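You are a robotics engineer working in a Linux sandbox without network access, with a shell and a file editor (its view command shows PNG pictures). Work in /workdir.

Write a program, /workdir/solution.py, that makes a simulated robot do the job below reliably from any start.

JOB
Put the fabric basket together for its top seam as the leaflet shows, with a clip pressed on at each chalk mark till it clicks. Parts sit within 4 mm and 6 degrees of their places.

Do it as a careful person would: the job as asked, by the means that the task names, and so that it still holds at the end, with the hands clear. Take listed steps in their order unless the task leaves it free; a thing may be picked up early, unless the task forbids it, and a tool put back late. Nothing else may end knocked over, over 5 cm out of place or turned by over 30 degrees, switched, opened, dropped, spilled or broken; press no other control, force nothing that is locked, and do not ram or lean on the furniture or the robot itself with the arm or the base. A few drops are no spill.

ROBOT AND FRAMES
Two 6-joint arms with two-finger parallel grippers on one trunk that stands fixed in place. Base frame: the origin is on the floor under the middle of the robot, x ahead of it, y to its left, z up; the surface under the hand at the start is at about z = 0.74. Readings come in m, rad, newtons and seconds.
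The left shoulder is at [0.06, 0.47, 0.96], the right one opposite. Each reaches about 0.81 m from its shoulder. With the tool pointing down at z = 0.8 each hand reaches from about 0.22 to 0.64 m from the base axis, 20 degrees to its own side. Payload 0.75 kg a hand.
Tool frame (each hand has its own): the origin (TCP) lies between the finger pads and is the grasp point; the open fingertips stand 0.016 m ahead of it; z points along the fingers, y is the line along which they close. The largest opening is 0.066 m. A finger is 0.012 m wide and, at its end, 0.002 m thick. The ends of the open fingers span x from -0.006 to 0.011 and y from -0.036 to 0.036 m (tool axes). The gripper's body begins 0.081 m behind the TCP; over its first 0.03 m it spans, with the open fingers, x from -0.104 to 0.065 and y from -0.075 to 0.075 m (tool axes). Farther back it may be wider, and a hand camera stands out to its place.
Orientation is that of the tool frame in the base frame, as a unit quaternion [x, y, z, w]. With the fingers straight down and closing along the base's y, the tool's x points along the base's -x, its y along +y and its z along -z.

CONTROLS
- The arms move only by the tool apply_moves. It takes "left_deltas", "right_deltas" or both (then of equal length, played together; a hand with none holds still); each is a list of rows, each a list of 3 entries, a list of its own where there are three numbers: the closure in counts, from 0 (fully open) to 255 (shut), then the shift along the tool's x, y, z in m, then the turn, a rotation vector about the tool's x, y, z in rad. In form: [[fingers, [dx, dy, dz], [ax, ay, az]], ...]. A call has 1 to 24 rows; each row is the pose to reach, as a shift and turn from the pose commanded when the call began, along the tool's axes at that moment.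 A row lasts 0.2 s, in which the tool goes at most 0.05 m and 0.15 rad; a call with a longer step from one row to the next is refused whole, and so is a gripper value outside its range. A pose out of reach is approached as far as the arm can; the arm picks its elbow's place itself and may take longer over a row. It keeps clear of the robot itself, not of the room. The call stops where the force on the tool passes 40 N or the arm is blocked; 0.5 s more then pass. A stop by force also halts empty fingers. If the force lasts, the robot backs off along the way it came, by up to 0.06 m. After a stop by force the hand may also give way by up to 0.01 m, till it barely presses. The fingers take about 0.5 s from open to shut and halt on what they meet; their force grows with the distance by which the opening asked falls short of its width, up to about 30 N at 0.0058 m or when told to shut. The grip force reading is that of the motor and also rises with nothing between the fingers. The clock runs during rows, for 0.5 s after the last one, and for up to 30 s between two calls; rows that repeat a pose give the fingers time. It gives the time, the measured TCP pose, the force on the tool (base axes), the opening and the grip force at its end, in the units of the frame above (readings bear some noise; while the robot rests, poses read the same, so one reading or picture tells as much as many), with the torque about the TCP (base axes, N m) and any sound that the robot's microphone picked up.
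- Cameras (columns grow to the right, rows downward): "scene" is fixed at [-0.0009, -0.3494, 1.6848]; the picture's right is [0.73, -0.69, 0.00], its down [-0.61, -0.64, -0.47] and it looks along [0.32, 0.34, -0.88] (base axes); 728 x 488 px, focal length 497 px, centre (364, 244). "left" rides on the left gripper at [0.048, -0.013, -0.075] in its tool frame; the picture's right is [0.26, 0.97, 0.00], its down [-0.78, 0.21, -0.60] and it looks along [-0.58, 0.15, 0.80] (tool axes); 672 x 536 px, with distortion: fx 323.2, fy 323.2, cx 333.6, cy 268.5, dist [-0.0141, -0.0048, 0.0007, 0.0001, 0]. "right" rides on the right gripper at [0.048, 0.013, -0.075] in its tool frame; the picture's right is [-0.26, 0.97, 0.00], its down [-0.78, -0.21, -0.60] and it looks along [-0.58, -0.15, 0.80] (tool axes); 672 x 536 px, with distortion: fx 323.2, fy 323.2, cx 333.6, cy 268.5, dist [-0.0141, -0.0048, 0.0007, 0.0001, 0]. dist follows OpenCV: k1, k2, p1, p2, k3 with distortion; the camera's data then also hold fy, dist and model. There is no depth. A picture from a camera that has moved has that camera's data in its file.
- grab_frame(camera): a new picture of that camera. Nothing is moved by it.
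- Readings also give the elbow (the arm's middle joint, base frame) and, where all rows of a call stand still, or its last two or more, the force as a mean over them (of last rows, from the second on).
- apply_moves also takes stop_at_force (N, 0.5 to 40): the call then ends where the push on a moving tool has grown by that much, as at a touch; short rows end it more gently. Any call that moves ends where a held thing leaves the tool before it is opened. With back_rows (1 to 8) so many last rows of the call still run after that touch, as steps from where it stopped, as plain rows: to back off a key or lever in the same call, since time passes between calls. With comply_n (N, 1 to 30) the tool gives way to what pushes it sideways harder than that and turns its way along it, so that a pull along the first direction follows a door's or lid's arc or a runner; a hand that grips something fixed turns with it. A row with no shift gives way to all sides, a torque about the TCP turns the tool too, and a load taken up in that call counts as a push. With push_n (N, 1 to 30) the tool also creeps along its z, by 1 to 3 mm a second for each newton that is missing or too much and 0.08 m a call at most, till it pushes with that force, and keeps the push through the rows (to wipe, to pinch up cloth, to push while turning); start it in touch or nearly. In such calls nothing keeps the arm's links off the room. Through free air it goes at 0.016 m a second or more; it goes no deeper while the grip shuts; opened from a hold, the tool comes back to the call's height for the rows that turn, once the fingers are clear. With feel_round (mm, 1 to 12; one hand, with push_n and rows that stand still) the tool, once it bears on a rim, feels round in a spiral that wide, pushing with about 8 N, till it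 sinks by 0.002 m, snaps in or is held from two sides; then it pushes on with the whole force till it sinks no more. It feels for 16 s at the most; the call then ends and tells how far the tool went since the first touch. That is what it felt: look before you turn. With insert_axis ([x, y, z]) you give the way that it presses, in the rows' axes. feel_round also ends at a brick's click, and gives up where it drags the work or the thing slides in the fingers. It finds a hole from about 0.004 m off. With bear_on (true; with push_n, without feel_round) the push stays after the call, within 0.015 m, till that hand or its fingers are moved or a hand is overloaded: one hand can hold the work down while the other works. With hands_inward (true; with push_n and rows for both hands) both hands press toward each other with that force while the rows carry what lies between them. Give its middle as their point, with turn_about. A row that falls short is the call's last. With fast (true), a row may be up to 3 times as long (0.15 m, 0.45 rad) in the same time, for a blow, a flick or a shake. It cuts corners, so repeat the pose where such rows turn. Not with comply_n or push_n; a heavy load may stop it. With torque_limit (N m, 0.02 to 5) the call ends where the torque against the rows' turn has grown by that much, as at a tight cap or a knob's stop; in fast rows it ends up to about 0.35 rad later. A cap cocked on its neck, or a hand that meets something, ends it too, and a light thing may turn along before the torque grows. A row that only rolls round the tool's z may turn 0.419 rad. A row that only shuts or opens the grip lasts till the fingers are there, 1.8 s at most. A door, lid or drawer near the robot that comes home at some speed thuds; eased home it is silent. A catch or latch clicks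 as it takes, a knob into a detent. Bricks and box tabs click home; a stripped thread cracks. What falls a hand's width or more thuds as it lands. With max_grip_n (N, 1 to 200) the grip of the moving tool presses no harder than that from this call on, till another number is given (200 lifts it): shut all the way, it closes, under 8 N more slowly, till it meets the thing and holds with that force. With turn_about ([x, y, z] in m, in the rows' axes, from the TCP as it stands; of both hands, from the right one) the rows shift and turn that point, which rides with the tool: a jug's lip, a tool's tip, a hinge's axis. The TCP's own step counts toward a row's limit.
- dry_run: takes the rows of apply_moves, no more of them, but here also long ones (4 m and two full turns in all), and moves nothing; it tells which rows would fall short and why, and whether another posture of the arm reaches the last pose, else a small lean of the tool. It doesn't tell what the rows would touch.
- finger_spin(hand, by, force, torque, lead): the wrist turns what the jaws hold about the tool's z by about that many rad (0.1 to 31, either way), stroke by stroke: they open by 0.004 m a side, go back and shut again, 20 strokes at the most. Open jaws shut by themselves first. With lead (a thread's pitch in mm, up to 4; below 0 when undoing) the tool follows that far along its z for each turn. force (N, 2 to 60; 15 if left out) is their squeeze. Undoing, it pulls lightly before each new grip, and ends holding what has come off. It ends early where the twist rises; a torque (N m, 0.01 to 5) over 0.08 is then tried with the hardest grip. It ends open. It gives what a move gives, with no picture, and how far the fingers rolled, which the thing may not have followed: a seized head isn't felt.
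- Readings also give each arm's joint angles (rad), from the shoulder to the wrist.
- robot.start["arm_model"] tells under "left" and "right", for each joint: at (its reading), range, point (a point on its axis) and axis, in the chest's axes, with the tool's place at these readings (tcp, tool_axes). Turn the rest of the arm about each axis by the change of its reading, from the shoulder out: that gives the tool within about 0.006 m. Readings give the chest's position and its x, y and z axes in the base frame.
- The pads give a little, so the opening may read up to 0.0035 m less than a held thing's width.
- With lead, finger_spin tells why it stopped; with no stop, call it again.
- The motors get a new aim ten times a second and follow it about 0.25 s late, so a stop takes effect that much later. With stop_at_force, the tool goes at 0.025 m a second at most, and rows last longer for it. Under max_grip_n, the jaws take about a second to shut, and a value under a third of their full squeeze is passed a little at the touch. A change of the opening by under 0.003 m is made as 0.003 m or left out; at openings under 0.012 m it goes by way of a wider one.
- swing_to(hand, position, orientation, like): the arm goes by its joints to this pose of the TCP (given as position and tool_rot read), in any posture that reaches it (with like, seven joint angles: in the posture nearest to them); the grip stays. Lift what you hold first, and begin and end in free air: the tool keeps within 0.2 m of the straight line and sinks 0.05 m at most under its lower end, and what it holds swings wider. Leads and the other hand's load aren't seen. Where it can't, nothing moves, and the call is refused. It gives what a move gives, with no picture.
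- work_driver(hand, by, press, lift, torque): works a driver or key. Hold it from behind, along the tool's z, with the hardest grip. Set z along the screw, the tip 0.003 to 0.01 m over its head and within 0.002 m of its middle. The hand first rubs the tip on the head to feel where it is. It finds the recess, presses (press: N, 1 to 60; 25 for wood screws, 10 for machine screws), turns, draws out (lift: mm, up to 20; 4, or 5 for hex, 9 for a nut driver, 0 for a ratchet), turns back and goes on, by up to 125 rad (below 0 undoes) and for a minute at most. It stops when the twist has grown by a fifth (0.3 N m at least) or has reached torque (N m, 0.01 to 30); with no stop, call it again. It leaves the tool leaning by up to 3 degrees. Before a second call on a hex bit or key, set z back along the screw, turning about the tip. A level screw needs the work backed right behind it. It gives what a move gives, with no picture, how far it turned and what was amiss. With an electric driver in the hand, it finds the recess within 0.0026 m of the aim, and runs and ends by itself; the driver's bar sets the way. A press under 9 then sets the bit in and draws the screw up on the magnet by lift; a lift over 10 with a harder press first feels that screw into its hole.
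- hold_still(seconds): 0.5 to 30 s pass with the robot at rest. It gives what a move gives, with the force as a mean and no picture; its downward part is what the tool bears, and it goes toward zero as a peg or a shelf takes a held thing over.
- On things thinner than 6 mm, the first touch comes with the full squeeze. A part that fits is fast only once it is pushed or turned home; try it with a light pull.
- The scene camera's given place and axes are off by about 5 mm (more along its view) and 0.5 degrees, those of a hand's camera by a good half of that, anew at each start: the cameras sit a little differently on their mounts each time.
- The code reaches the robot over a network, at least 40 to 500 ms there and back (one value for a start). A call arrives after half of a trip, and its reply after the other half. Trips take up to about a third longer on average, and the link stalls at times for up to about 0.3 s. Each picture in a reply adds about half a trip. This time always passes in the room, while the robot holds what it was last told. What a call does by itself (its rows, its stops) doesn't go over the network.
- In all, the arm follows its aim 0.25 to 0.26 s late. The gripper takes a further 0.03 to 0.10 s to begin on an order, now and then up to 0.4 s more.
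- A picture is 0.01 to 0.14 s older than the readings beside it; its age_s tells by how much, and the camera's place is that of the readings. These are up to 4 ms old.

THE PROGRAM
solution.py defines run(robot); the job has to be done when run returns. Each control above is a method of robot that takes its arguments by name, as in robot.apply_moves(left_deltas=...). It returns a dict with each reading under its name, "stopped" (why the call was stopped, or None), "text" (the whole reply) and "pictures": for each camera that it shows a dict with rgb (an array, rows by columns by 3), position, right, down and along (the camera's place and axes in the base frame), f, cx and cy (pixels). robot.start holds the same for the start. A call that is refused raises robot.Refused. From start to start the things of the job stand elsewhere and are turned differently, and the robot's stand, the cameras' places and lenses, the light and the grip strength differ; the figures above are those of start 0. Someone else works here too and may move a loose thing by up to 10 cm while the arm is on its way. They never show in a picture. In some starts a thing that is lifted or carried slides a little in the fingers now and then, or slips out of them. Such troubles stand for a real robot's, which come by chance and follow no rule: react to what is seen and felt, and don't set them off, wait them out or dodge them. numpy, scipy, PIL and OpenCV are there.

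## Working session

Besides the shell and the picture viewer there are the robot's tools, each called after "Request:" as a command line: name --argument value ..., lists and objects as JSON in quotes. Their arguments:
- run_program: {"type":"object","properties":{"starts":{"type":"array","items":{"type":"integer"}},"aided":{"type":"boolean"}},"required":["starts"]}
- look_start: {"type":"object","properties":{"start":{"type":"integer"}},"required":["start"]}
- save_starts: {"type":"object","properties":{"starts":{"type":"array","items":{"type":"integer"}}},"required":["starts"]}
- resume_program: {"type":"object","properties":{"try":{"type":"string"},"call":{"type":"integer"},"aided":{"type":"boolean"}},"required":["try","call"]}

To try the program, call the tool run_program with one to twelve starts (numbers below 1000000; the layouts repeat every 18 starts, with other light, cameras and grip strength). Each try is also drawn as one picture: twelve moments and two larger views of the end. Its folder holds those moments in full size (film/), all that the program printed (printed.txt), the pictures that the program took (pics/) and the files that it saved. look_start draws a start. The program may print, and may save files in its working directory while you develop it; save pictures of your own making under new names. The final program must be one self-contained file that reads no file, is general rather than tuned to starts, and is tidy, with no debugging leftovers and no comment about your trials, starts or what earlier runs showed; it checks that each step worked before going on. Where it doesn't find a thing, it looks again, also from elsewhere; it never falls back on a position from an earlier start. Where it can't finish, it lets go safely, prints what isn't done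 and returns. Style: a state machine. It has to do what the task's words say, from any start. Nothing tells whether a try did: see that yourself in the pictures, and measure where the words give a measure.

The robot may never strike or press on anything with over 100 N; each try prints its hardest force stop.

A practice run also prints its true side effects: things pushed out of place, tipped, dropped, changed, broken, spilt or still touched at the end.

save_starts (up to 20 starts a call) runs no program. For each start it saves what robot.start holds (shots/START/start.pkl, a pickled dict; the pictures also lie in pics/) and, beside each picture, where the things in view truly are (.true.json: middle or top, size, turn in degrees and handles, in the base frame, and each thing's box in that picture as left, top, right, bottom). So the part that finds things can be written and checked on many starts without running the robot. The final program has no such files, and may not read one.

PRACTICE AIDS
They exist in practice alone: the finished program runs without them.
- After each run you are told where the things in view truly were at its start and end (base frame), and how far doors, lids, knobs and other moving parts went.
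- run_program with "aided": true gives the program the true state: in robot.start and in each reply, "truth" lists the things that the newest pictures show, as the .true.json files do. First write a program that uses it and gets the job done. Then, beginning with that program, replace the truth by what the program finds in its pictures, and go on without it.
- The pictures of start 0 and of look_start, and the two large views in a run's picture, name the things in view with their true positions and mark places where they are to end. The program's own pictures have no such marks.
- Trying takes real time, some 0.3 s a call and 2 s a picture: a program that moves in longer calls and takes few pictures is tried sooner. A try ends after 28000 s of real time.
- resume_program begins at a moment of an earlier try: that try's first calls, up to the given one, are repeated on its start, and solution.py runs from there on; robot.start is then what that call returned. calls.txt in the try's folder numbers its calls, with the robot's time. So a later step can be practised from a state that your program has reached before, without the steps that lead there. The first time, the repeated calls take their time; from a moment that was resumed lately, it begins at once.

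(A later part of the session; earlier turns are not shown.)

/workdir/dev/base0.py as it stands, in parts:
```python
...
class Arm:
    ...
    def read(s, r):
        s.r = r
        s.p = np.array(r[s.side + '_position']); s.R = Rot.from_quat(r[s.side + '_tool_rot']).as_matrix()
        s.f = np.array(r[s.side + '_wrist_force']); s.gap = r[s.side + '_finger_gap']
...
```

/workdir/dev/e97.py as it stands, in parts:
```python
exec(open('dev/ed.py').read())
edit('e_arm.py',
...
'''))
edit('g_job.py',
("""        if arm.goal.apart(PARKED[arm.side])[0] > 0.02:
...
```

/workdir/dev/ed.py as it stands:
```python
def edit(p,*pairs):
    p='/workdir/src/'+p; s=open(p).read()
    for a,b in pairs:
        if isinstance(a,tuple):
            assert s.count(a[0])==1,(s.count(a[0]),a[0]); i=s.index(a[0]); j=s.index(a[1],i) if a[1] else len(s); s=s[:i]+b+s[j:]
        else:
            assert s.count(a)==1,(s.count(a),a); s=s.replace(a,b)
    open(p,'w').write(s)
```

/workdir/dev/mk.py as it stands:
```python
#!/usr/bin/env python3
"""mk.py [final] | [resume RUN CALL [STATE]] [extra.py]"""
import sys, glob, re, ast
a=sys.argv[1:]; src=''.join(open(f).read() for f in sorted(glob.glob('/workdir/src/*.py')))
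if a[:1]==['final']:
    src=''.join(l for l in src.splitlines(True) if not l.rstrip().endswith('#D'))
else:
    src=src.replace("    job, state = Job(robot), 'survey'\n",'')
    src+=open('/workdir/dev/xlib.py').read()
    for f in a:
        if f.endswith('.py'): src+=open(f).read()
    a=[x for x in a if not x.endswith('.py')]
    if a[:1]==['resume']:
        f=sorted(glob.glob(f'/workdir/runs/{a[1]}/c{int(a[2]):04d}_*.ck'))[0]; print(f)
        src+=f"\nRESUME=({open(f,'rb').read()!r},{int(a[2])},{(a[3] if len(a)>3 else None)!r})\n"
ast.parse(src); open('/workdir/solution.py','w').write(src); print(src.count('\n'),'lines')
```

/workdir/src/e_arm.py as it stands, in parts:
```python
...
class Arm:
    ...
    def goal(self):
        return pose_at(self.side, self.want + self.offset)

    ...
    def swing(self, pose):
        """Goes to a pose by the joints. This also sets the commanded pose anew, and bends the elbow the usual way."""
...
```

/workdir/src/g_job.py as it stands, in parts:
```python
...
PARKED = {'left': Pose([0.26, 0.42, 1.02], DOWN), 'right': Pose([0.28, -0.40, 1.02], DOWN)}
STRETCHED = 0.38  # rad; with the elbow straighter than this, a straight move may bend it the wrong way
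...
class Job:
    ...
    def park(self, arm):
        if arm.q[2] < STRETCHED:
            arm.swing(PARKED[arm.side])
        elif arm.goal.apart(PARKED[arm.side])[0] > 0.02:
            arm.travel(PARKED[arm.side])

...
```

Request:
run_program --starts '[4142,290,2]' --aided true

```text
start 4142: the program ran to its end; ended at 10 s after 3 calls; force stops 0; side effects: none; picture: runs/054_start4142/film.png
truly, at the start (base frame, m): basket shell middle [0.48, 0.038, 0.79], turned -73.0 degrees; striped lining middle [0.566, 0.418, 0.796], turned 138.0 degrees; base pad middle [0.379, 0.324, 0.765], turned -88.0 degrees; long stiffener middle [0.573, -0.198, 0.794], turned -90.0 degrees; short stiffener middle [0.572, -0.35, 0.777], turned -90.0 degrees; basket handle middle [0.469, -0.188, 0.8], turned -90.0 degrees; long stiffener middle [0.523, -0.198, 0.794], turned -90.0 degrees; short stiffener middle [0.522, -0.35, 0.777], turned -90.0 degrees; basket handle middle [0.469, -0.332, 0.8], turned -90.0 degrees; binding clip middle [0.38, -0.143, 0.764], turned -95.0 degrees; binding clip middle [0.409, -0.23, 0.769], turned -90.0 degrees; binding clip middle [0.409, -0.29, 0.769], turned -90.0 degrees; binding clip middle [0.375, -0.361, 0.764], turned 151.0 degrees; binding clip middle [0.322, -0.127, 0.764], turned 158.0 degrees; binding clip middle [0.319, -0.228, 0.764], turned -168.0 degrees; binding clip middle [0.292, -0.294, 0.749], turned -92.0 degrees
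truly, at the end (base frame, m): basket shell middle [0.48, 0.038, 0.79], turned -73.0 degrees; striped lining middle [0.566, 0.418, 0.796], turned 138.0 degrees; base pad middle [0.379, 0.324, 0.765], turned -88.0 degrees; long stiffener middle [0.573, -0.198, 0.794], turned -90.0 degrees; short stiffener middle [0.572, -0.35, 0.777], turned -90.0 degrees; basket handle middle [0.469, -0.188, 0.8], turned -90.0 degrees; long stiffener middle [0.523, -0.198, 0.794], turned -90.0 degrees; short stiffener middle [0.522, -0.35, 0.777], turned -90.0 degrees; basket handle middle [0.469, -0.332, 0.8], turned -90.0 degrees; binding clip middle [0.38, -0.143, 0.764], turned -95.0 degrees; binding clip middle [0.409, -0.23, 0.769], turned -90.0 degrees; binding clip middle [0.409, -0.29, 0.769], turned -90.0 degrees; binding clip middle [0.375, -0.361, 0.764], turned 151.0 degrees; binding clip middle [0.322, -0.127, 0.764], turned 158.0 degrees; binding clip middle [0.319, -0.228, 0.764], turned -168.0 degrees; binding clip middle [0.292, -0.294, 0.749], turned -92.0 degrees
[0.195, (0.058, 3.3), (0.072, 6.2), (2.176, 9.4)]

start 290: the program ran to its end; ended at 4 s after 1 calls; force stops 0; side effects: none; picture: runs/054_start290/film.png
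truly, at the start (base frame, m): basket shell middle [0.48, 0.038, 0.79], turned -73.0 degrees; striped lining middle [0.566, 0.418, 0.796], turned 138.0 degrees; base pad middle [0.379, 0.324, 0.765], turned -88.0 degrees; long stiffener middle [0.573, -0.198, 0.794], turned -90.0 degrees; short stiffener middle [0.572, -0.35, 0.777], turned -90.0 degrees; basket handle middle [0.469, -0.188, 0.8], turned -90.0 degrees; long stiffener middle [0.523, -0.198, 0.794], turned -90.0 degrees; short stiffener middle [0.522, -0.35, 0.777], turned -90.0 degrees; basket handle middle [0.469, -0.332, 0.8], turned -90.0 degrees; binding clip middle [0.38, -0.143, 0.764], turned -95.0 degrees; binding clip middle [0.409, -0.23, 0.769], turned -90.0 degrees; binding clip middle [0.409, -0.29, 0.769], turned -90.0 degrees; binding clip middle [0.375, -0.361, 0.764], turned 151.0 degrees; binding clip middle [0.322, -0.127, 0.764], turned 158.0 degrees; binding clip middle [0.319, -0.228, 0.764], turned -168.0 degrees; binding clip middle [0.292, -0.294, 0.749], turned -92.0 degrees
truly, at the end (base frame, m): basket shell middle [0.48, 0.038, 0.79], turned -73.0 degrees; striped lining middle [0.566, 0.418, 0.796], turned 138.0 degrees; base pad middle [0.379, 0.324, 0.765], turned -88.0 degrees; long stiffener middle [0.573, -0.198, 0.794], turned -90.0 degrees; short stiffener middle [0.572, -0.35, 0.777], turned -90.0 degrees; basket handle middle [0.469, -0.188, 0.8], turned -90.0 degrees; long stiffener middle [0.523, -0.198, 0.794], turned -90.0 degrees; short stiffener middle [0.522, -0.35, 0.777], turned -90.0 degrees; basket handle middle [0.469, -0.332, 0.8], turned -90.0 degrees; binding clip middle [0.38, -0.143, 0.764], turned -95.0 degrees; binding clip middle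 [0.409, -0.23, 0.769], turned -90.0 degrees; binding clip middle [0.409, -0.29, 0.769], turned -90.0 degrees; binding clip middle [0.375, -0.361, 0.764], turned 151.0 degrees; binding clip middle [0.322, -0.127, 0.764], turned 158.0 degrees; binding clip middle [0.319, -0.228, 0.764], turned -168.0 degrees; binding clip middle [0.292, -0.294, 0.749], turned -92.0 degrees
[0.213, (2.18, 3.5)]

start 2: the program ran to its end; ended at 3 s after 1 calls; force stops 0; side effects: none; picture: runs/054_start2/film.png
truly, at the start (base frame, m): basket shell middle [0.48, 0.038, 0.79], turned -73.0 degrees; striped lining middle [0.566, 0.418, 0.796], turned 138.0 degrees; base pad middle [0.379, 0.324, 0.765], turned -88.0 degrees; long stiffener middle [0.573, -0.198, 0.794], turned -90.0 degrees; short stiffener middle [0.572, -0.35, 0.777], turned -90.0 degrees; basket handle middle [0.469, -0.188, 0.8], turned -90.0 degrees; long stiffener middle [0.523, -0.198, 0.794], turned -90.0 degrees; short stiffener middle [0.522, -0.35, 0.777], turned -90.0 degrees; basket handle middle [0.469, -0.332, 0.8], turned -90.0 degrees; binding clip middle [0.38, -0.143, 0.764], turned -95.0 degrees; binding clip middle [0.409, -0.23, 0.769], turned -90.0 degrees; binding clip middle [0.409, -0.29, 0.769], turned -90.0 degrees; binding clip middle [0.375, -0.361, 0.764], turned 151.0 degrees; binding clip middle [0.322, -0.127, 0.764], turned 158.0 degrees; binding clip middle [0.319, -0.228, 0.764], turned -168.0 degrees; binding clip middle [0.292, -0.294, 0.749], turned -92.0 degrees
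truly, at the end (base frame, m): basket shell middle [0.48, 0.038, 0.79], turned -73.0 degrees; striped lining middle [0.566, 0.418, 0.796], turned 138.0 degrees; base pad middle [0.379, 0.324, 0.765], turned -88.0 degrees; long stiffener middle [0.573, -0.198, 0.794], turned -90.0 degrees; short stiffener middle [0.572, -0.35, 0.777], turned -90.0 degrees; basket handle middle [0.469, -0.188, 0.8], turned -90.0 degrees; long stiffener middle [0.523, -0.198, 0.794], turned -90.0 degrees; short stiffener middle [0.522, -0.35, 0.777], turned -90.0 degrees; basket handle middle [0.469, -0.332, 0.8], turned -90.0 degrees; binding clip middle [0.38, -0.143, 0.764], turned -95.0 degrees; binding clip middle [0.409, -0.23, 0.769], turned -90.0 degrees; binding clip middle [0.409, -0.29, 0.769], turned -90.0 degrees; binding clip middle [0.375, -0.361, 0.764], turned 151.0 degrees; binding clip middle [0.322, -0.127, 0.764], turned 158.0 degrees; binding clip middle [0.319, -0.228, 0.764], turned -168.0 degrees; binding clip middle [0.292, -0.294, 0.749], turned -92.0 degrees
[0.225, (2.178, 3.3)]
```

```bash
cd /workdir && python3 - <<'E'
exec(open('dev/ed.py').read())
edit('g_job.py', ('''        if arm.q[2] < STRETCHED:
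            arm.swing(PARKED[arm.side])
        elif arm.goal.apart''', '''        """A stretched arm is swung; if it stays stretched, its aim is called back before it is swung again."""
        if arm.q[2] < STRETCHED:
            arm.swing(PARKED[arm.side])
        if arm.q[2] < STRETCHED:
            arm.swing(arm.now)
            arm.swing(PARKED[arm.side])
        if arm.goal.apart'''))
E
python3 dev/mk.py final; grep -n -B14 -A12 "SETBACK" runs/049_start5107/log.txt | cut -c1-170; echo ------; grep -n -B8 -A14 "SETBACK" runs/049_start5189/log.txt | cut -c1-170
```

```text
2130 lines
586-[573]   basket 0.79 62 [ 2.44 -0.28 -0.01] rot [ 0.12 -0.01 -0.13]
587-[573]   marks 0.0
588-[573]    miss [-3.31 -0.22 39.  ] rot [0.13 0.51 0.14]
589-[574]       stroke [-0.57 -0.53  0.81] [ 0.3   1.   -2.74]
590-[575]       stroke [0.64 0.28 0.09] [ 0.08 -2.88 -1.25]
591-[576]   in hand 0.89 55 [-0.06  0.26 -0.01] rot [ 0.08 -0.    0.04] tilt 0 true 0 [  1. -22.  -2.]
592-[576]   basket 0.72 48 [ 0.5  -0.14  0.3 ] rot [0.13 0.04 0.02]
593-[576]   marks 0.0
594-[576]    miss [-1.22 -0.12 22.55] rot [-0.03  0.11  0.07]
595-[577]       sink [-1.01  0.23 -0.16] [-0.18  1.97 -0.12] [0.6 0.1 3. ]
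596-[578]       down [0.13 0.4  2.44] [ 0.9  0.1 10.1]
597-[579]       press 14 [0.67 0.43 1.98] [ 0.8  1.1 20.9] 
598-[580]       press 21 [0.77 0.32 1.79] [ 0.9  0.1 25.4] 
599-[581]       press 27 [0.42 0.32 0.95] [ 1.5  0.5 28.2] 
600:[582] SETBACK in press_clip: the clip has not clicked
601-[582] STATE recover t=1304
602-[584] STATE press_clip t=1307
603-[586]   in hand 0.89 55 [0.29 0.16 0.02] rot [0.11 0.   0.04] tilt 0 true 0 [  2. -22.  -2.]
604-[586]   basket 0.87 78 [0.58 0.55 0.49] rot [ 0.01  0.03 -0.12]
605-[586]   marks -1.6249999999999876
606-[586]    miss [ 2.38  0.11 40.83] rot [0.28 0.13 0.31]
607-[587]       stroke [0.94 0.5  0.02] [-0.05 -2.64  0.69]
608-[588]       stroke [-0.41  0.33 -0.09] [-0.05  1.32  0.76]
609-[589]   in hand 0.89 56 [0.27 0.19 0.01] rot [0.13 0.   0.04] tilt 0 true 0 [  2. -21.  -1.]
610-[589]   basket 0.83 60 [-0.98 -0.14  0.35] rot [-0.    0.05 -0.06]
611-[589]   marks 0.0
612-[589]    miss [ 1.27 -0.15 23.32] rot [ 0.05 -0.09  0.02]
------
596-[585]       stroke [-1.05 -0.14  0.9 ] [ 2.43  0.04 -2.92]
597-[586]       stroke [ 0.7   1.71 -0.89] [ 4.39 -1.8  -3.29]
598-[587]       stroke [-0.3  -0.69 -0.59] [ 4.22  1.98 -3.21]
599-[588]   in hand 0.87 43 [0.42 0.07 0.01] rot [-0.12 -0.01 -0.04] tilt 0 true 1 [-1. -7.  1.]
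600-[588]   basket 0.86 67 [-0.13 -0.24 -0.33] rot [-0.02  0.06  0.08]
601-[588]   marks 0.3749999999999587
602-[588]    miss [-0.2  -0.97 23.62] rot [0.29 0.07 0.09]
603-[589]       sink [0.27 2.78 5.53] [ 4.66 -3.19  4.23] [-1.4  0.7 16.4]
604:[589] SETBACK in press_clip: it does not go in
605-[589] STATE recover t=1136
606-[590] STATE press_clip t=1137
607-[592]   in hand 0.87 44 [0.45 0.04 0.  ] rot [-0.08 -0.01 -0.05] tilt 0 true 1 [-1. -7.  2.]
608-[592]   basket 0.87 81 [ 0.06  0.59 -0.43] rot [0.06 0.08 0.02]
609-[592]   marks 0.0
610-[592]    miss [-0.24 -1.2  42.06] rot [-0.2  -0.25  0.15]
611-[593]       stroke [-0.48  0.74  0.67] [-0.65  3.83 -0.34]
612-[594]       stroke [ 0.86 -1.36 -0.07] [-2.44 -2.42  1.54]
613-[595]       stroke [ 0.03 -1.27  0.16] [-2.38 -4.39  1.46]
614-[596]   in hand 0.87 40 [0.41 0.09 0.01] rot [-0.02 -0.01 -0.05] tilt 0 true 1 [-2. -7.  1.]
615-[596]   basket 0.87 59 [ 0.13 -0.23 -0.52] rot [ 0.07 -0.03 -0.06]
616-[596]   marks 0.2500000000000835
617-[596]    miss [ 0.26 -1.51 22.78] rot [-0.08 -0.36 -0.02]
618-[597]       stroke [-0.5   1.23  0.2 ] [-1.21 -2.09  2.51]
```

```bash
cd /workdir && python3 dev/mk.py final && python3 dev/names.py; awk 'length>120' solution.py | wc -l; grep -n "#D\|DEV\|truth\|log(\|draw(\|tell(\|open(" solution.py | head; cp solution.py keep/final_055.py
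```

```text
2130 lines
unused run
unused __mul__
unused __call__
0
175:                level = np.log(r + 15)
186:                m = np.log(g + 12) / 1.2
1465:    def withdraw(self, arm):
1572:        self.withdraw(arm)
1672:        self.withdraw(arm)
1802:        self.withdraw(arm)
2072:        self.withdraw(arm)
2103:                self.withdraw(arm)
```

Request:
run_program --starts '[6012,6031,6050,6069,6088,6107,6126,6145,6164,6183,6202,6221]'

```text
start 6012: the program ran to its end; ended at 1144 s after 562 calls; force stops 0; side effects: none; picture: runs/055_start6012/film.png
truly, at the start (base frame, m): basket shell middle [0.435, 0.065, 0.79], turned -92.0 degrees; striped lining middle [0.47, 0.367, 0.796], turned -99.0 degrees; base pad middle [0.322, 0.39, 0.765], turned -99.0 degrees; long stiffener middle [0.523, -0.148, 0.794], turned -90.0 degrees; short stiffener middle [0.522, -0.3, 0.777], turned -90.0 degrees; basket handle middle [0.419, -0.138, 0.8], turned -90.0 degrees; long stiffener middle [0.473, -0.148, 0.794], turned -90.0 degrees; short stiffener middle [0.472, -0.3, 0.777], turned -90.0 degrees; basket handle middle [0.419, -0.282, 0.8], turned -90.0 degrees; binding clip middle [0.325, 0.012, 0.749], turned -173.0 degrees; binding clip middle [0.335, -0.157, 0.764], turned 87.0 degrees; binding clip middle [0.359, -0.24, 0.769], turned -90.0 degrees; binding clip middle [0.367, -0.354, 0.764], turned 47.0 degrees; binding clip middle [0.245, -0.09, 0.756], turned -21.0 degrees; binding clip middle [0.25, -0.223, 0.756], turned 94.0 degrees; binding clip middle [0.279, -0.244, 0.764], turned -5.0 degrees
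truly, at the end (base frame, m): basket shell middle [0.456, -0.469, 0.79], turned 179.0 degrees; striped lining middle [0.456, -0.469, 0.792], turned 179.0 degrees; base pad middle [0.454, -0.47, 0.765], turned 180.0 degrees; long stiffener middle [0.456, -0.534, 0.79], turned 179.0 degrees; basket handle middle [0.366, -0.469, 0.854], turned -90.0 degrees; long stiffener middle [0.457, -0.404, 0.79], turned 0.0 degrees; basket handle middle [0.545, -0.469, 0.854], turned -91.0 degrees; binding clip middle [0.519, -0.404, 0.838], turned 179.0 degrees; binding clip middle [0.435, -0.404, 0.838], turned 179.0 degrees; binding clip middle [0.476, -0.534, 0.838], turned 179.0 degrees; binding clip middle [0.392, -0.534, 0.838], turned -2.0 degrees; binding clip middle [0.477, -0.404, 0.838], turned -1.0 degrees; binding clip middle [0.393, -0.403, 0.838], turned 180.0 degrees; binding clip middle [0.518, -0.535, 0.838], turned 179.0 degrees; binding clip middle [0.434, -0.534, 0.838], turned 179.0 degrees; basket parts board middle [0.397, 0.378, 0.744], turned -99.0 degrees
Setback in check_insert: the pad sat too high

start 6031: the program ran to its end; ended at 1080 s after 576 calls; force stops 0; side effects: none; picture: runs/055_start6031/film.png
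truly, at the start (base frame, m): basket shell middle [0.415, 0.081, 0.79], turned -77.0 degrees; striped lining middle [0.517, 0.458, 0.796], turned 120.0 degrees; base pad middle [0.334, 0.374, 0.765], turned -89.0 degrees; long stiffener middle [0.523, -0.148, 0.794], turned -90.0 degrees; short stiffener middle [0.522, -0.3, 0.777], turned -90.0 degrees; basket handle middle [0.419, -0.138, 0.8], turned -90.0 degrees; long stiffener middle [0.473, -0.148, 0.794], turned -90.0 degrees; short stiffener middle [0.472, -0.3, 0.777], turned -90.0 degrees; basket handle middle [0.419, -0.282, 0.8], turned -90.0 degrees; binding clip middle [0.391, -0.085, 0.764], turned 34.0 degrees; binding clip middle [0.359, -0.18, 0.769], turned -90.0 degrees; binding clip middle [0.359, -0.24, 0.769], turned -90.0 degrees; binding clip middle [0.386, -0.314, 0.764], turned 15.0 degrees; binding clip middle [0.338, -0.126, 0.764], turned -26.0 degrees; binding clip middle [0.317, -0.21, 0.764], turned -76.0 degrees; binding clip middle [0.299, -0.24, 0.769], turned -90.0 degrees
truly, at the end (base frame, m): basket shell middle [0.512, -0.466, 0.79], turned -1.0 degrees; striped lining middle [0.511, -0.466, 0.792], turned -1.0 degrees; base pad middle [0.512, -0.467, 0.765], turned -1.0 degrees; long stiffener middle [0.51, -0.531, 0.79], turned 179.0 degrees; short stiffener middle [0.421, -0.464, 0.773], turned -92.0 degrees; basket handle middle [0.421, -0.463, 0.854], turned -91.0 degrees; long stiffener middle [0.513, -0.401, 0.79], turned -1.0 degrees; basket handle middle [0.603, -0.467, 0.854], turned -91.0 degrees; binding clip middle [0.576, -0.402, 0.838], turned -2.0 degrees; binding clip middle [0.492, -0.4, 0.838], turned 179.0 degrees; binding clip middle [0.531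, -0.532, 0.838], turned 178.0 degrees; binding clip middle [0.489, -0.531, 0.838], turned -2.0 degrees; binding clip middle [0.534, -0.401, 0.838], turned 179.0 degrees; binding clip middle [0.45, -0.399, 0.838], turned -1.0 degrees; binding clip middle [0.573, -0.533, 0.838], turned 179.0 degrees; binding clip middle [0.447, -0.53, 0.838], turned 178.0 degrees

start 6050: the program ran to its end; ended at 1122 s after 597 calls; force stops 0; side effects: none; picture: runs/055_start6050/film.png
truly, at the start (base frame, m): basket shell middle [0.48, 0.038, 0.79], turned -73.0 degrees; striped lining middle [0.566, 0.418, 0.796], turned 138.0 degrees; base pad middle [0.379, 0.324, 0.765], turned -88.0 degrees; long stiffener middle [0.573, -0.198, 0.794], turned -90.0 degrees; short stiffener middle [0.572, -0.35, 0.777], turned -90.0 degrees; basket handle middle [0.469, -0.188, 0.8], turned -90.0 degrees; long stiffener middle [0.523, -0.198, 0.794], turned -90.0 degrees; short stiffener middle [0.522, -0.35, 0.777], turned -90.0 degrees; basket handle middle [0.469, -0.332, 0.8], turned -90.0 degrees; binding clip middle [0.38, -0.143, 0.764], turned -95.0 degrees; binding clip middle [0.409, -0.23, 0.769], turned -90.0 degrees; binding clip middle [0.409, -0.29, 0.769], turned -90.0 degrees; binding clip middle [0.375, -0.361, 0.764], turned 151.0 degrees; binding clip middle [0.322, -0.127, 0.764], turned 158.0 degrees; binding clip middle [0.319, -0.228, 0.764], turned -168.0 degrees; binding clip middle [0.292, -0.294, 0.749], turned -92.0 degrees
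truly, at the end (base frame, m): basket shell middle [0.444, -0.519, 0.79], turned 0.0 degrees; striped lining middle [0.444, -0.519, 0.792], turned -180.0 degrees; base pad middle [0.443, -0.519, 0.765], turned 0.0 degrees; long stiffener middle [0.444, -0.584, 0.79], turned -180.0 degrees; short stiffener middle [0.354, -0.52, 0.773], turned -90.0 degrees; basket handle middle [0.353, -0.52, 0.854], turned -90.0 degrees; long stiffener middle [0.445, -0.454, 0.79], turned 0.0 degrees; basket handle middle [0.533, -0.518, 0.854], turned -90.0 degrees; binding clip middle [0.423, -0.454, 0.838], turned -179.0 degrees; binding clip middle [0.381, -0.455, 0.838], turned -180.0 degrees; binding clip middle [0.465, -0.584, 0.838], turned 180.0 degrees; binding clip middle [0.423, -0.585, 0.838], turned 1.0 degrees; binding clip middle [0.465, -0.454, 0.838], turned 0.0 degrees; binding clip middle [0.507, -0.454, 0.838], turned 0.0 degrees; binding clip middle [0.507, -0.584, 0.838], turned 180.0 degrees; binding clip middle [0.381, -0.585, 0.838], turned -180.0 degrees

start 6069: the program ran to its end; ended at 1239 s after 642 calls; force stops 0; side effects: none; picture: runs/055_start6069/film.png
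truly, at the start (base frame, m): basket shell middle [0.44, 0.083, 0.79], turned -84.0 degrees; striped lining middle [0.49, 0.365, 0.796], turned -94.0 degrees; base pad middle [0.301, 0.312, 0.765], turned -103.0 degrees; long stiffener middle [0.523, -0.148, 0.794], turned -90.0 degrees; short stiffener middle [0.522, -0.3, 0.777], turned -90.0 degrees; basket handle middle [0.419, -0.138, 0.8], turned -90.0 degrees; long stiffener middle [0.473, -0.148, 0.794], turned -90.0 degrees; short stiffener middle [0.472, -0.3, 0.777], turned -90.0 degrees; basket handle middle [0.419, -0.282, 0.8], turned -90.0 degrees; binding clip middle [0.433, -0.039, 0.747], turned -86.0 degrees; binding clip middle [0.376, -0.163, 0.764], turned 92.0 degrees; binding clip middle [0.359, -0.24, 0.769], turned -90.0 degrees; binding clip middle [0.393, -0.305, 0.764], turned -20.0 degrees; binding clip middle [0.296, -0.015, 0.747], turned 164.0 degrees; binding clip middle [0.325, -0.196, 0.764], turned 14.0 degrees; binding clip middle [0.279, -0.213, 0.764], turned -127.0 degrees
truly, at the end (base frame, m): basket shell middle [0.453, -0.463, 0.79], turned -1.0 degrees; striped lining middle [0.453, -0.463, 0.792], turned -1.0 degrees; base pad middle [0.451, -0.461, 0.765], turned 179.0 degrees; long stiffener middle [0.451, -0.527, 0.79], turned 179.0 degrees; short stiffener middle [0.363, -0.462, 0.773], turned -91.0 degrees; basket handle middle [0.362, -0.461, 0.854], turned -91.0 degrees; long stiffener middle [0.454, -0.397, 0.79], turned -1.0 degrees; basket handle middle [0.544, -0.463, 0.854], turned -90.0 degrees; binding clip middle [0.475, -0.398, 0.838], turned 179.0 degrees; binding clip middle [0.433, -0.397, 0.838], turned -1.0 degrees; binding clip middle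 [0.473, -0.528, 0.838], turned -2.0 degrees; binding clip middle [0.389, -0.527, 0.838], turned -1.0 degrees; binding clip middle [0.517, -0.398, 0.838], turned -1.0 degrees; binding clip middle [0.515, -0.528, 0.838], turned -1.0 degrees; binding clip middle [0.391, -0.397, 0.838], turned 0.0 degrees; binding clip middle [0.431, -0.528, 0.838], turned 179.0 degrees
Setback in lower_sheet: the short stiffener has missed its gap

start 6088: the program ran to its end; ended at 1068 s after 527 calls; force stops 0; side effects: none; picture: runs/055_start6088/film.png
truly, at the start (base frame, m): basket shell middle [0.496, 0.075, 0.79], turned -76.0 degrees; striped lining middle [0.571, 0.364, 0.796], turned -93.0 degrees; base pad middle [0.422, 0.372, 0.765], turned -93.0 degrees; long stiffener middle [0.623, -0.148, 0.794], turned -90.0 degrees; short stiffener middle [0.622, -0.3, 0.777], turned -90.0 degrees; basket handle middle [0.519, -0.138, 0.8], turned -90.0 degrees; long stiffener middle [0.573, -0.148, 0.794], turned -90.0 degrees; short stiffener middle [0.572, -0.3, 0.777], turned -90.0 degrees; basket handle middle [0.519, -0.282, 0.8], turned -90.0 degrees; binding clip middle [0.46, -0.078, 0.764], turned -126.0 degrees; binding clip middle [0.459, -0.18, 0.769], turned -90.0 degrees; binding clip middle [0.459, -0.24, 0.769], turned -90.0 degrees; binding clip middle [0.439, -0.27, 0.764], turned -6.0 degrees; binding clip middle [0.333, -0.074, 0.756], turned -166.0 degrees; binding clip middle [0.419, -0.15, 0.764], turned 92.0 degrees; binding clip middle [0.376, -0.198, 0.764], turned -93.0 degrees
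truly, at the end (base frame, m): basket shell middle [0.443, -0.468, 0.79], turned -179.0 degrees; striped lining middle [0.443, -0.468, 0.792], turned -179.0 degrees; base pad middle [0.441, -0.47, 0.765], turned 1.0 degrees; long stiffener middle [0.443, -0.533, 0.79], turned 1.0 degrees; short stiffener middle [0.353, -0.47, 0.773], turned 91.0 degrees; basket handle middle [0.353, -0.469, 0.854], turned 91.0 degrees; long stiffener middle [0.442, -0.403, 0.79], turned 1.0 degrees; basket handle middle [0.533, -0.468, 0.854], turned -89.0 degrees; binding clip middle [0.462, -0.403, 0.838], turned -179.0 degrees; binding clip middle [0.379, -0.404, 0.838], turned -179.0 degrees; binding clip middle [0.465, -0.533, 0.838], turned 1.0 degrees; binding clip middle [0.381, -0.534, 0.838], turned 1.0 degrees; binding clip middle [0.504, -0.402, 0.838], turned 1.0 degrees; binding clip middle [0.42, -0.403, 0.838], turned 0.0 degrees; binding clip middle [0.507, -0.532, 0.838], turned 1.0 degrees; binding clip middle [0.423, -0.534, 0.838], turned 0.0 degrees

start 6107: the program ran to its end; ended at 1118 s after 602 calls; force stops 0; side effects: none; picture: runs/055_start6107/film.png
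truly, at the start (base frame, m): basket shell middle [0.488, 0.072, 0.79], turned -96.0 degrees; striped lining middle [0.579, 0.353, 0.796], turned -70.0 degrees; base pad middle [0.415, 0.352, 0.765], turned -89.0 degrees; long stiffener middle [0.623, -0.148, 0.794], turned -90.0 degrees; short stiffener middle [0.622, -0.3, 0.777], turned -90.0 degrees; basket handle middle [0.519, -0.138, 0.8], turned -90.0 degrees; long stiffener middle [0.573, -0.148, 0.794], turned -90.0 degrees; short stiffener middle [0.572, -0.3, 0.777], turned -90.0 degrees; basket handle middle [0.519, -0.282, 0.8], turned -90.0 degrees; binding clip middle [0.419, -0.041, 0.749], turned -8.0 degrees; binding clip middle [0.415, -0.158, 0.764], turned 161.0 degrees; binding clip middle [0.459, -0.24, 0.769], turned -90.0 degrees; binding clip middle [0.4, -0.346, 0.764], turned 162.0 degrees; binding clip middle [0.344, -0.044, 0.756], turned -108.0 degrees; binding clip middle [0.339, -0.182, 0.756], turned 92.0 degrees; binding clip middle [0.38, -0.206, 0.764], turned -1.0 degrees
truly, at the end (base frame, m): basket shell middle [0.436, -0.471, 0.79], turned 179.0 degrees; striped lining middle [0.436, -0.47, 0.792], turned 179.0 degrees; base pad middle [0.435, -0.471, 0.765], turned 179.0 degrees; long stiffener middle [0.435, -0.536, 0.79], turned -1.0 degrees; short stiffener middle [0.346, -0.47, 0.773], turned -91.0 degrees; basket handle middle [0.347, -0.468, 0.854], turned 89.0 degrees; long stiffener middle [0.437, -0.405, 0.79], turned -1.0 degrees; basket handle middle [0.527, -0.471, 0.854], turned -91.0 degrees; binding clip middle [0.458, -0.406, 0.838], turned -1.0 degrees; binding clip middle [0.416, -0.405, 0.838], turned -1.0 degrees; binding clip middle [0.456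, -0.536, 0.838], turned 179.0 degrees; binding clip middle [0.5, -0.407, 0.838], turned 179.0 degrees; binding clip middle [0.374, -0.404, 0.838], turned -1.0 degrees; binding clip middle [0.498, -0.537, 0.838], turned -1.0 degrees; binding clip middle [0.414, -0.535, 0.838], turned 179.0 degrees; basket parts board middle [0.491, 0.353, 0.744], turned -89.0 degrees

start 6126: the program ran to its end; ended at 1504 s after 642 calls; force stops 0; side effects: none; picture: runs/055_start6126/film.png
truly, at the start (base frame, m): basket shell middle [0.507, 0.08, 0.79], turned -90.0 degrees; striped lining middle [0.583, 0.353, 0.796], turned -88.0 degrees; base pad middle [0.415, 0.32, 0.765], turned -88.0 degrees; long stiffener middle [0.623, -0.148, 0.794], turned -90.0 degrees; short stiffener middle [0.622, -0.3, 0.777], turned -90.0 degrees; basket handle middle [0.519, -0.138, 0.8], turned -90.0 degrees; long stiffener middle [0.573, -0.148, 0.794], turned -90.0 degrees; short stiffener middle [0.572, -0.3, 0.777], turned -90.0 degrees; basket handle middle [0.519, -0.282, 0.8], turned -90.0 degrees; binding clip middle [0.51, -0.043, 0.756], turned -77.0 degrees; binding clip middle [0.48, -0.132, 0.764], turned -98.0 degrees; binding clip middle [0.459, -0.24, 0.769], turned -90.0 degrees; binding clip middle [0.436, -0.31, 0.764], turned 20.0 degrees; binding clip middle [0.43, -0.019, 0.748], turned 3.0 degrees; binding clip middle [0.343, -0.172, 0.749], turned -60.0 degrees; binding clip middle [0.366, -0.219, 0.764], turned 135.0 degrees
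truly, at the end (base frame, m): basket shell middle [0.443, -0.468, 0.79], turned 179.0 degrees; striped lining middle [0.443, -0.468, 0.792], turned 179.0 degrees; base pad middle [0.442, -0.467, 0.765], turned 180.0 degrees; long stiffener middle [0.443, -0.534, 0.79], turned 0.0 degrees; short stiffener middle [0.353, -0.468, 0.773], turned -91.0 degrees; basket handle middle [0.353, -0.466, 0.854], turned 89.0 degrees; long stiffener middle [0.443, -0.403, 0.79], turned -1.0 degrees; basket handle middle [0.535, -0.468, 0.854], turned -91.0 degrees; binding clip middle [0.507, -0.404, 0.838], turned 180.0 degrees; binding clip middle [0.423, -0.403, 0.838], turned 0.0 degrees; binding clip middle [0.464, -0.533, 0.838], turned 179.0 degrees; binding clip middle [0.38, -0.533, 0.838], turned 179.0 degrees; binding clip middle [0.465, -0.403, 0.838], turned 0.0 degrees; binding clip middle [0.381, -0.402, 0.838], turned 180.0 degrees; binding clip middle [0.506, -0.534, 0.838], turned 0.0 degrees; binding clip middle [0.422, -0.533, 0.838], turned 0.0 degrees

start 6145: the program ran to its end; ended at 1061 s after 541 calls; force stops 0; side effects: none; picture: runs/055_start6145/film.png
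truly, at the start (base frame, m): basket shell middle [0.428, 0.07, 0.79], turned -85.0 degrees; striped lining middle [0.475, 0.358, 0.796], turned -97.0 degrees; base pad middle [0.326, 0.375, 0.765], turned -97.0 degrees; long stiffener middle [0.523, -0.148, 0.794], turned -90.0 degrees; short stiffener middle [0.522, -0.3, 0.777], turned -90.0 degrees; basket handle middle [0.419, -0.138, 0.8], turned -90.0 degrees; long stiffener middle [0.473, -0.148, 0.794], turned -90.0 degrees; short stiffener middle [0.472, -0.3, 0.777], turned -90.0 degrees; basket handle middle [0.419, -0.282, 0.8], turned -90.0 degrees; binding clip middle [0.359, -0.12, 0.769], turned -90.0 degrees; binding clip middle [0.338, -0.159, 0.764], turned -159.0 degrees; binding clip middle [0.359, -0.24, 0.769], turned -90.0 degrees; binding clip middle [0.327, -0.346, 0.764], turned -47.0 degrees; binding clip middle [0.299, -0.12, 0.769], turned -90.0 degrees; binding clip middle [0.277, -0.205, 0.764], turned 118.0 degrees; binding clip middle [0.299, -0.24, 0.769], turned -90.0 degrees
truly, at the end (base frame, m): basket shell middle [0.481, -0.465, 0.79], turned 0.0 degrees; striped lining middle [0.481, -0.465, 0.792], turned 0.0 degrees; base pad middle [0.482, -0.463, 0.765], turned -180.0 degrees; long stiffener middle [0.481, -0.529, 0.79], turned -180.0 degrees; short stiffener middle [0.39, -0.465, 0.773], turned -90.0 degrees; basket handle middle [0.39, -0.464, 0.854], turned -90.0 degrees; long stiffener middle [0.481, -0.399, 0.79], turned 0.0 degrees; basket handle middle [0.572, -0.464, 0.854], turned -90.0 degrees; binding clip middle [0.501, -0.4, 0.838], turned 179.0 degrees; binding clip middle [0.459, -0.4, 0.838], turned 0.0 degrees; binding clip middle [0.502,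 -0.53, 0.838], turned 0.0 degrees; binding clip middle [0.46, -0.53, 0.838], turned -180.0 degrees; binding clip middle [0.543, -0.4, 0.838], turned 180.0 degrees; binding clip middle [0.417, -0.4, 0.838], turned -180.0 degrees; binding clip middle [0.544, -0.53, 0.838], turned 180.0 degrees; binding clip middle [0.418, -0.531, 0.838], turned 0.0 degrees
Setback in lower_sheet: it does not go in
Setback in press_clip: it does not go in

start 6164: the program ran to its end; ended at 1281 s after 614 calls; force stops 0; side effects: none; picture: runs/055_start6164/film.png
truly, at the start (base frame, m): basket shell middle [0.435, 0.094, 0.79], turned -72.0 degrees; striped lining middle [0.519, 0.454, 0.796], turned 77.0 degrees; base pad middle [0.331, 0.37, 0.765], turned -90.0 degrees; long stiffener middle [0.521, -0.148, 0.794], turned -90.0 degrees; short stiffener middle [0.522, -0.3, 0.777], turned -90.0 degrees; basket handle middle [0.419, -0.138, 0.8], turned -90.0 degrees; long stiffener middle [0.471, -0.148, 0.794], turned -90.0 degrees; short stiffener middle [0.472, -0.3, 0.777], turned -90.0 degrees; basket handle middle [0.419, -0.282, 0.8], turned -90.0 degrees; binding clip middle [0.379, -0.068, 0.764], turned 139.0 degrees; binding clip middle [0.343, -0.174, 0.764], turned 75.0 degrees; binding clip middle [0.359, -0.24, 0.769], turned -90.0 degrees; binding clip middle [0.393, -0.342, 0.764], turned 18.0 degrees; binding clip middle [0.248, -0.077, 0.756], turned -175.0 degrees; binding clip middle [0.282, -0.139, 0.764], turned -35.0 degrees; binding clip middle [0.282, -0.3, 0.764], turned -69.0 degrees
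truly, at the end (base frame, m): basket shell middle [0.482, -0.467, 0.79], turned -2.0 degrees; striped lining middle [0.482, -0.467, 0.792], turned 178.0 degrees; base pad middle [0.481, -0.466, 0.765], turned 178.0 degrees; long stiffener middle [0.48, -0.532, 0.79], turned 178.0 degrees; basket handle middle [0.393, -0.464, 0.854], turned -92.0 degrees; long stiffener middle [0.484, -0.402, 0.79], turned -1.0 degrees; basket handle middle [0.573, -0.47, 0.854], turned -92.0 degrees; binding clip middle [0.505, -0.403, 0.838], turned -2.0 degrees; binding clip middle [0.421, -0.4, 0.838], turned -2.0 degrees; binding clip middle [0.501, -0.533, 0.838], turned 178.0 degrees; binding clip middle [0.417, -0.531, 0.838], turned -2.0 degrees; binding clip middle [0.547, -0.404, 0.838], turned 178.0 degrees; binding clip middle [0.463, -0.402, 0.838], turned -2.0 degrees; binding clip middle [0.543, -0.534, 0.838], turned -2.0 degrees; binding clip middle [0.459, -0.532, 0.838], turned 178.0 degrees; basket parts board middle [0.407, 0.37, 0.744], turned -90.0 degrees

start 6183: the program ran to its end; ended at 1120 s after 554 calls; force stops 0; side effects: none; picture: runs/055_start6183/film.png
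truly, at the start (base frame, m): basket shell middle [0.463, 0.027, 0.79], turned -116.0 degrees; striped lining middle [0.518, 0.317, 0.796], turned -95.0 degrees; base pad middle [0.369, 0.329, 0.765], turned -95.0 degrees; long stiffener middle [0.573, -0.198, 0.794], turned -90.0 degrees; short stiffener middle [0.572, -0.35, 0.777], turned -90.0 degrees; basket handle middle [0.469, -0.188, 0.8], turned -90.0 degrees; long stiffener middle [0.523, -0.198, 0.794], turned -90.0 degrees; short stiffener middle [0.522, -0.35, 0.777], turned -90.0 degrees; basket handle middle [0.469, -0.332, 0.8], turned -90.0 degrees; binding clip middle [0.443, -0.162, 0.764], turned 172.0 degrees; binding clip middle [0.39, -0.253, 0.764], turned -162.0 degrees; binding clip middle [0.409, -0.29, 0.769], turned -90.0 degrees; binding clip middle [0.394, -0.359, 0.764], turned -43.0 degrees; binding clip middle [0.291, -0.162, 0.756], turned -22.0 degrees; binding clip middle [0.299, -0.273, 0.756], turned 156.0 degrees; binding clip middle [0.368, -0.319, 0.764], turned -168.0 degrees
truly, at the end (base frame, m): basket shell middle [0.443, -0.523, 0.79], turned -179.0 degrees; striped lining middle [0.443, -0.523, 0.792], turned -179.0 degrees; base pad middle [0.442, -0.524, 0.765], turned 1.0 degrees; long stiffener middle [0.444, -0.588, 0.79], turned -179.0 degrees; short stiffener middle [0.353, -0.525, 0.773], turned -89.0 degrees; basket handle middle [0.352, -0.524, 0.854], turned -89.0 degrees; long stiffener middle [0.443, -0.458, 0.79], turned 1.0 degrees; short stiffener middle [0.534, -0.521, 0.773], turned -89.0 degrees; basket handle middle [0.534, -0.522, 0.854], turned -89.0 degrees; binding clip middle [0.464, -0.458, 0.838], turned 1.0 degrees; binding clip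 middle [0.38, -0.459, 0.838], turned 1.0 degrees; binding clip middle [0.507, -0.587, 0.838], turned -180.0 degrees; binding clip middle [0.423, -0.588, 0.838], turned -180.0 degrees; binding clip middle [0.506, -0.457, 0.838], turned 180.0 degrees; binding clip middle [0.422, -0.458, 0.838], turned 0.0 degrees; binding clip middle [0.465, -0.588, 0.838], turned 0.0 degrees
Setback in lower_pad: it does not go in

start 6202: the program ran to its end; ended at 1031 s after 531 calls; force stops 0; side effects: none; picture: runs/055_start6202/film.png
truly, at the start (base frame, m): basket shell middle [0.45, 0.068, 0.79], turned -91.0 degrees; striped lining middle [0.532, 0.357, 0.796], turned -90.0 degrees; base pad middle [0.382, 0.355, 0.765], turned -90.0 degrees; long stiffener middle [0.573, -0.148, 0.794], turned -90.0 degrees; short stiffener middle [0.572, -0.3, 0.777], turned -90.0 degrees; basket handle middle [0.469, -0.138, 0.8], turned -90.0 degrees; long stiffener middle [0.523, -0.148, 0.794], turned -90.0 degrees; short stiffener middle [0.522, -0.3, 0.777], turned -90.0 degrees; basket handle middle [0.469, -0.282, 0.8], turned -90.0 degrees; binding clip middle [0.443, -0.105, 0.764], turned -166.0 degrees; binding clip middle [0.433, -0.154, 0.764], turned 112.0 degrees; binding clip middle [0.409, -0.24, 0.769], turned -90.0 degrees; binding clip middle [0.395, -0.345, 0.764], turned 13.0 degrees; binding clip middle [0.344, -0.072, 0.764], turned 3.0 degrees; binding clip middle [0.285, -0.149, 0.756], turned 101.0 degrees; binding clip middle [0.291, -0.276, 0.756], turned -72.0 degrees
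truly, at the end (base frame, m): basket shell middle [0.454, -0.471, 0.79], turned 0.0 degrees; striped lining middle [0.455, -0.471, 0.792], turned 0.0 degrees; base pad middle [0.456, -0.47, 0.765], turned 0.0 degrees; long stiffener middle [0.454, -0.536, 0.79], turned 0.0 degrees; short stiffener middle [0.365, -0.471, 0.773], turned -90.0 degrees; basket handle middle [0.363, -0.471, 0.854], turned -90.0 degrees; long stiffener middle [0.455, -0.406, 0.79], turned 180.0 degrees; short stiffener middle [0.544, -0.472, 0.773], turned -90.0 degrees; basket handle middle [0.544, -0.47, 0.854], turned -90.0 degrees; binding clip middle [0.476, -0.406, 0.838], turned 0.0 degrees; binding clip middle [0.392, -0.406, 0.838], turned 179.0 degrees; binding clip middle [0.475, -0.536, 0.838], turned -1.0 degrees; binding clip middle [0.518, -0.406, 0.838], turned 0.0 degrees; binding clip middle [0.434, -0.406, 0.838], turned 180.0 degrees; binding clip middle [0.517, -0.537, 0.838], turned -1.0 degrees; binding clip middle [0.433, -0.536, 0.838], turned 180.0 degrees

start 6221: the program ran to its end; ended at 1186 s after 566 calls; force stops 0; side effects: none; picture: runs/055_start6221/film.png
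truly, at the start (base frame, m): basket shell middle [0.435, 0.081, 0.79], turned -88.0 degrees; striped lining middle [0.471, 0.411, 0.796], turned -95.0 degrees; base pad middle [0.319, 0.368, 0.765], turned -90.0 degrees; long stiffener middle [0.523, -0.148, 0.794], turned -90.0 degrees; short stiffener middle [0.522, -0.3, 0.777], turned -90.0 degrees; basket handle middle [0.419, -0.138, 0.8], turned -90.0 degrees; long stiffener middle [0.473, -0.148, 0.794], turned -90.0 degrees; short stiffener middle [0.472, -0.3, 0.777], turned -90.0 degrees; basket handle middle [0.419, -0.282, 0.8], turned -90.0 degrees; binding clip middle [0.393, -0.052, 0.756], turned -82.0 degrees; binding clip middle [0.334, -0.207, 0.764], turned 109.0 degrees; binding clip middle [0.359, -0.24, 0.769], turned -90.0 degrees; binding clip middle [0.314, -0.275, 0.764], turned -136.0 degrees; binding clip middle [0.268, -0.043, 0.756], turned 0.0 degrees; binding clip middle [0.283, -0.175, 0.764], turned 117.0 degrees; binding clip middle [0.278, -0.237, 0.764], turned 10.0 degrees
truly, at the end (base frame, m): basket shell middle [0.451, -0.46, 0.79], turned -2.0 degrees; striped lining middle [0.451, -0.46, 0.792], turned -2.0 degrees; base pad middle [0.451, -0.46, 0.765], turned -2.0 degrees; long stiffener middle [0.449, -0.525, 0.79], turned 178.0 degrees; basket handle middle [0.36, -0.457, 0.854], turned -92.0 degrees; long stiffener middle [0.452, -0.395, 0.79], turned -2.0 degrees; basket handle middle [0.541, -0.461, 0.854], turned -92.0 degrees; binding clip middle [0.474, -0.396, 0.838], turned -1.0 degrees; binding clip middle [0.39, -0.393, 0.838], turned -1.0 degrees; binding clip middle [0.386, -0.523, 0.838], turned 177.0 degrees; binding clip middle [0.428, -0.524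, 0.838], turned 178.0 degrees; binding clip middle [0.516, -0.397, 0.838], turned -2.0 degrees; binding clip middle [0.432, -0.394, 0.838], turned -2.0 degrees; binding clip middle [0.512, -0.527, 0.838], turned 178.0 degrees; binding clip middle [0.47, -0.526, 0.838], turned -2.0 degrees; basket parts board middle [0.395, 0.368, 0.744], turned -90.0 degrees
Setback in check_insert: the pad sat too high
```

View /workdir/runs/055_start6183/film.png

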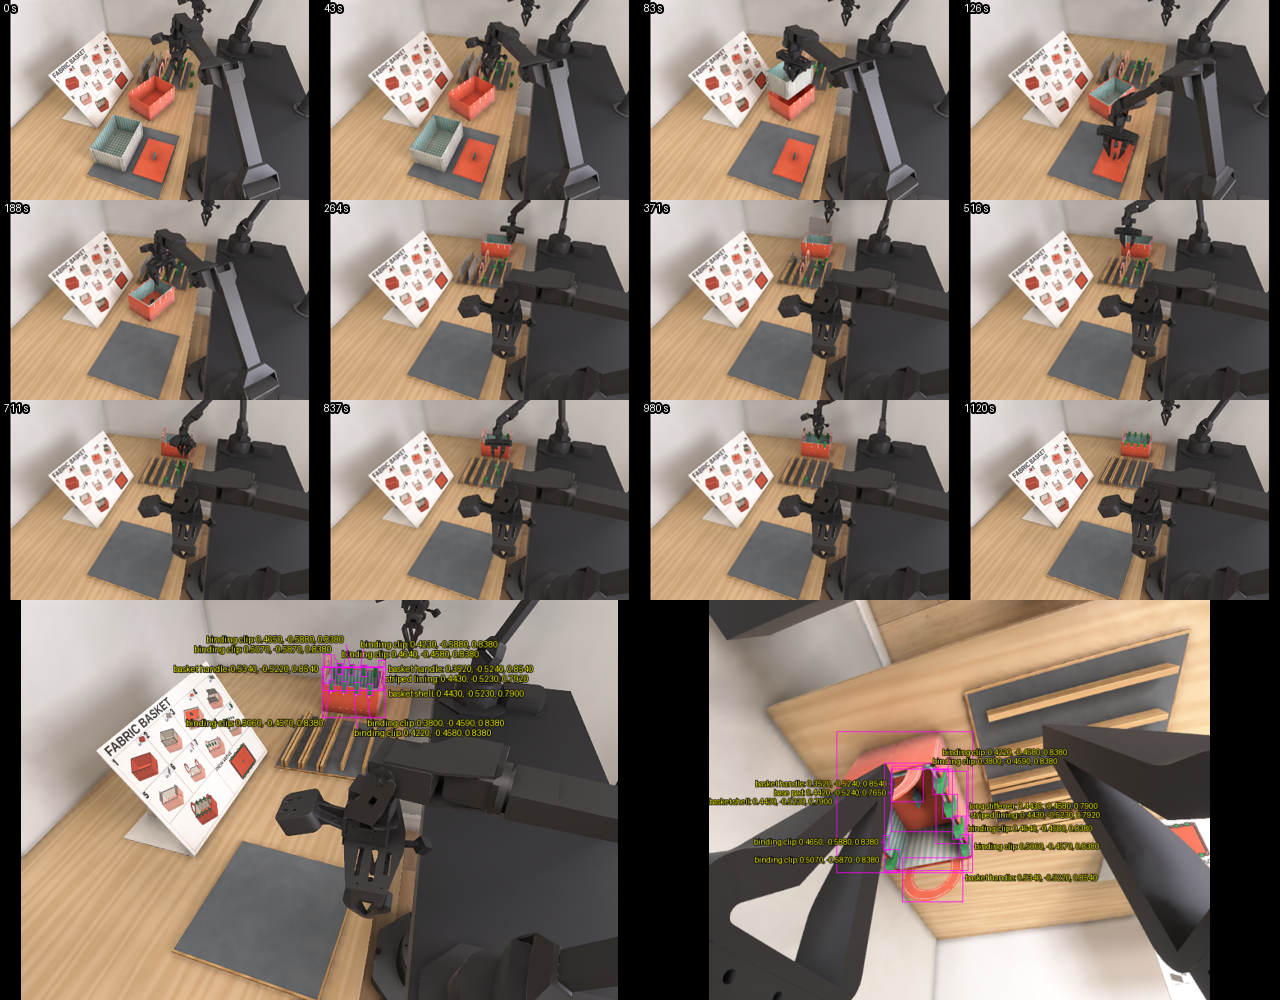

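```bash
cd /workdir; ls runs/055_start6183/film; ls runs/055_start6183/pics | tail -6; ls start0 start0/* | head -30
```

```text
00_0s.png
01_43s.png
02_83s.png
03_126s.png
04_188s.png
05_264s.png
06_371s.png
07_516s.png
08_711s.png
09_837s.png
10_980s.png
11_1120s.png
594_right.json
594_right.png
598_right.json
598_right.png
601_right.json
601_right.png
start0:
pics

start0/pics:
000_left.json
000_left.png
000_right.json
000_right.png
000_scene.json
000_scene.png
```

```bash
cd /workdir && cat > dev/ends.py <<'E'
import sys, glob, cv2, numpy as np
tiles=[]
for d in sorted(glob.glob(f'runs/{sys.argv[1]}_start*')):
    im=cv2.imread(sorted(glob.glob(d+'/film/*.png'))[-1])
    b,g,r=[im[...,i].astype(int) for i in range(3)]
    m=(g-r>30)&(g-b>12)
    m[:, :im.shape[1]//3]=0
    ys,xs=np.nonzero(m)
    cx,cy=int(np.median(xs)),int(np.median(ys))+12
    im=cv2.copyMakeBorder(im,80,80,80,80,cv2.BORDER_CONSTANT)
    t=cv2.resize(im[cy+80-48:cy+80+48,cx+80-60:cx+80+60],None,fx=2.7,fy=2.7,interpolation=cv2.INTER_CUBIC)
    cv2.putText(t,d.split('start')[1],(3,16),0,0.55,(0,0,0),2)
    tiles.append(t)
while len(tiles)%4: tiles.append(tiles[0]*0)
cv2.imwrite('v/a.png',np.vstack([np.hstack(tiles[i:i+4]) for i in range(0,len(tiles),4)]))
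E
python3 dev/ends.py 055
```

```text
(no output)
```

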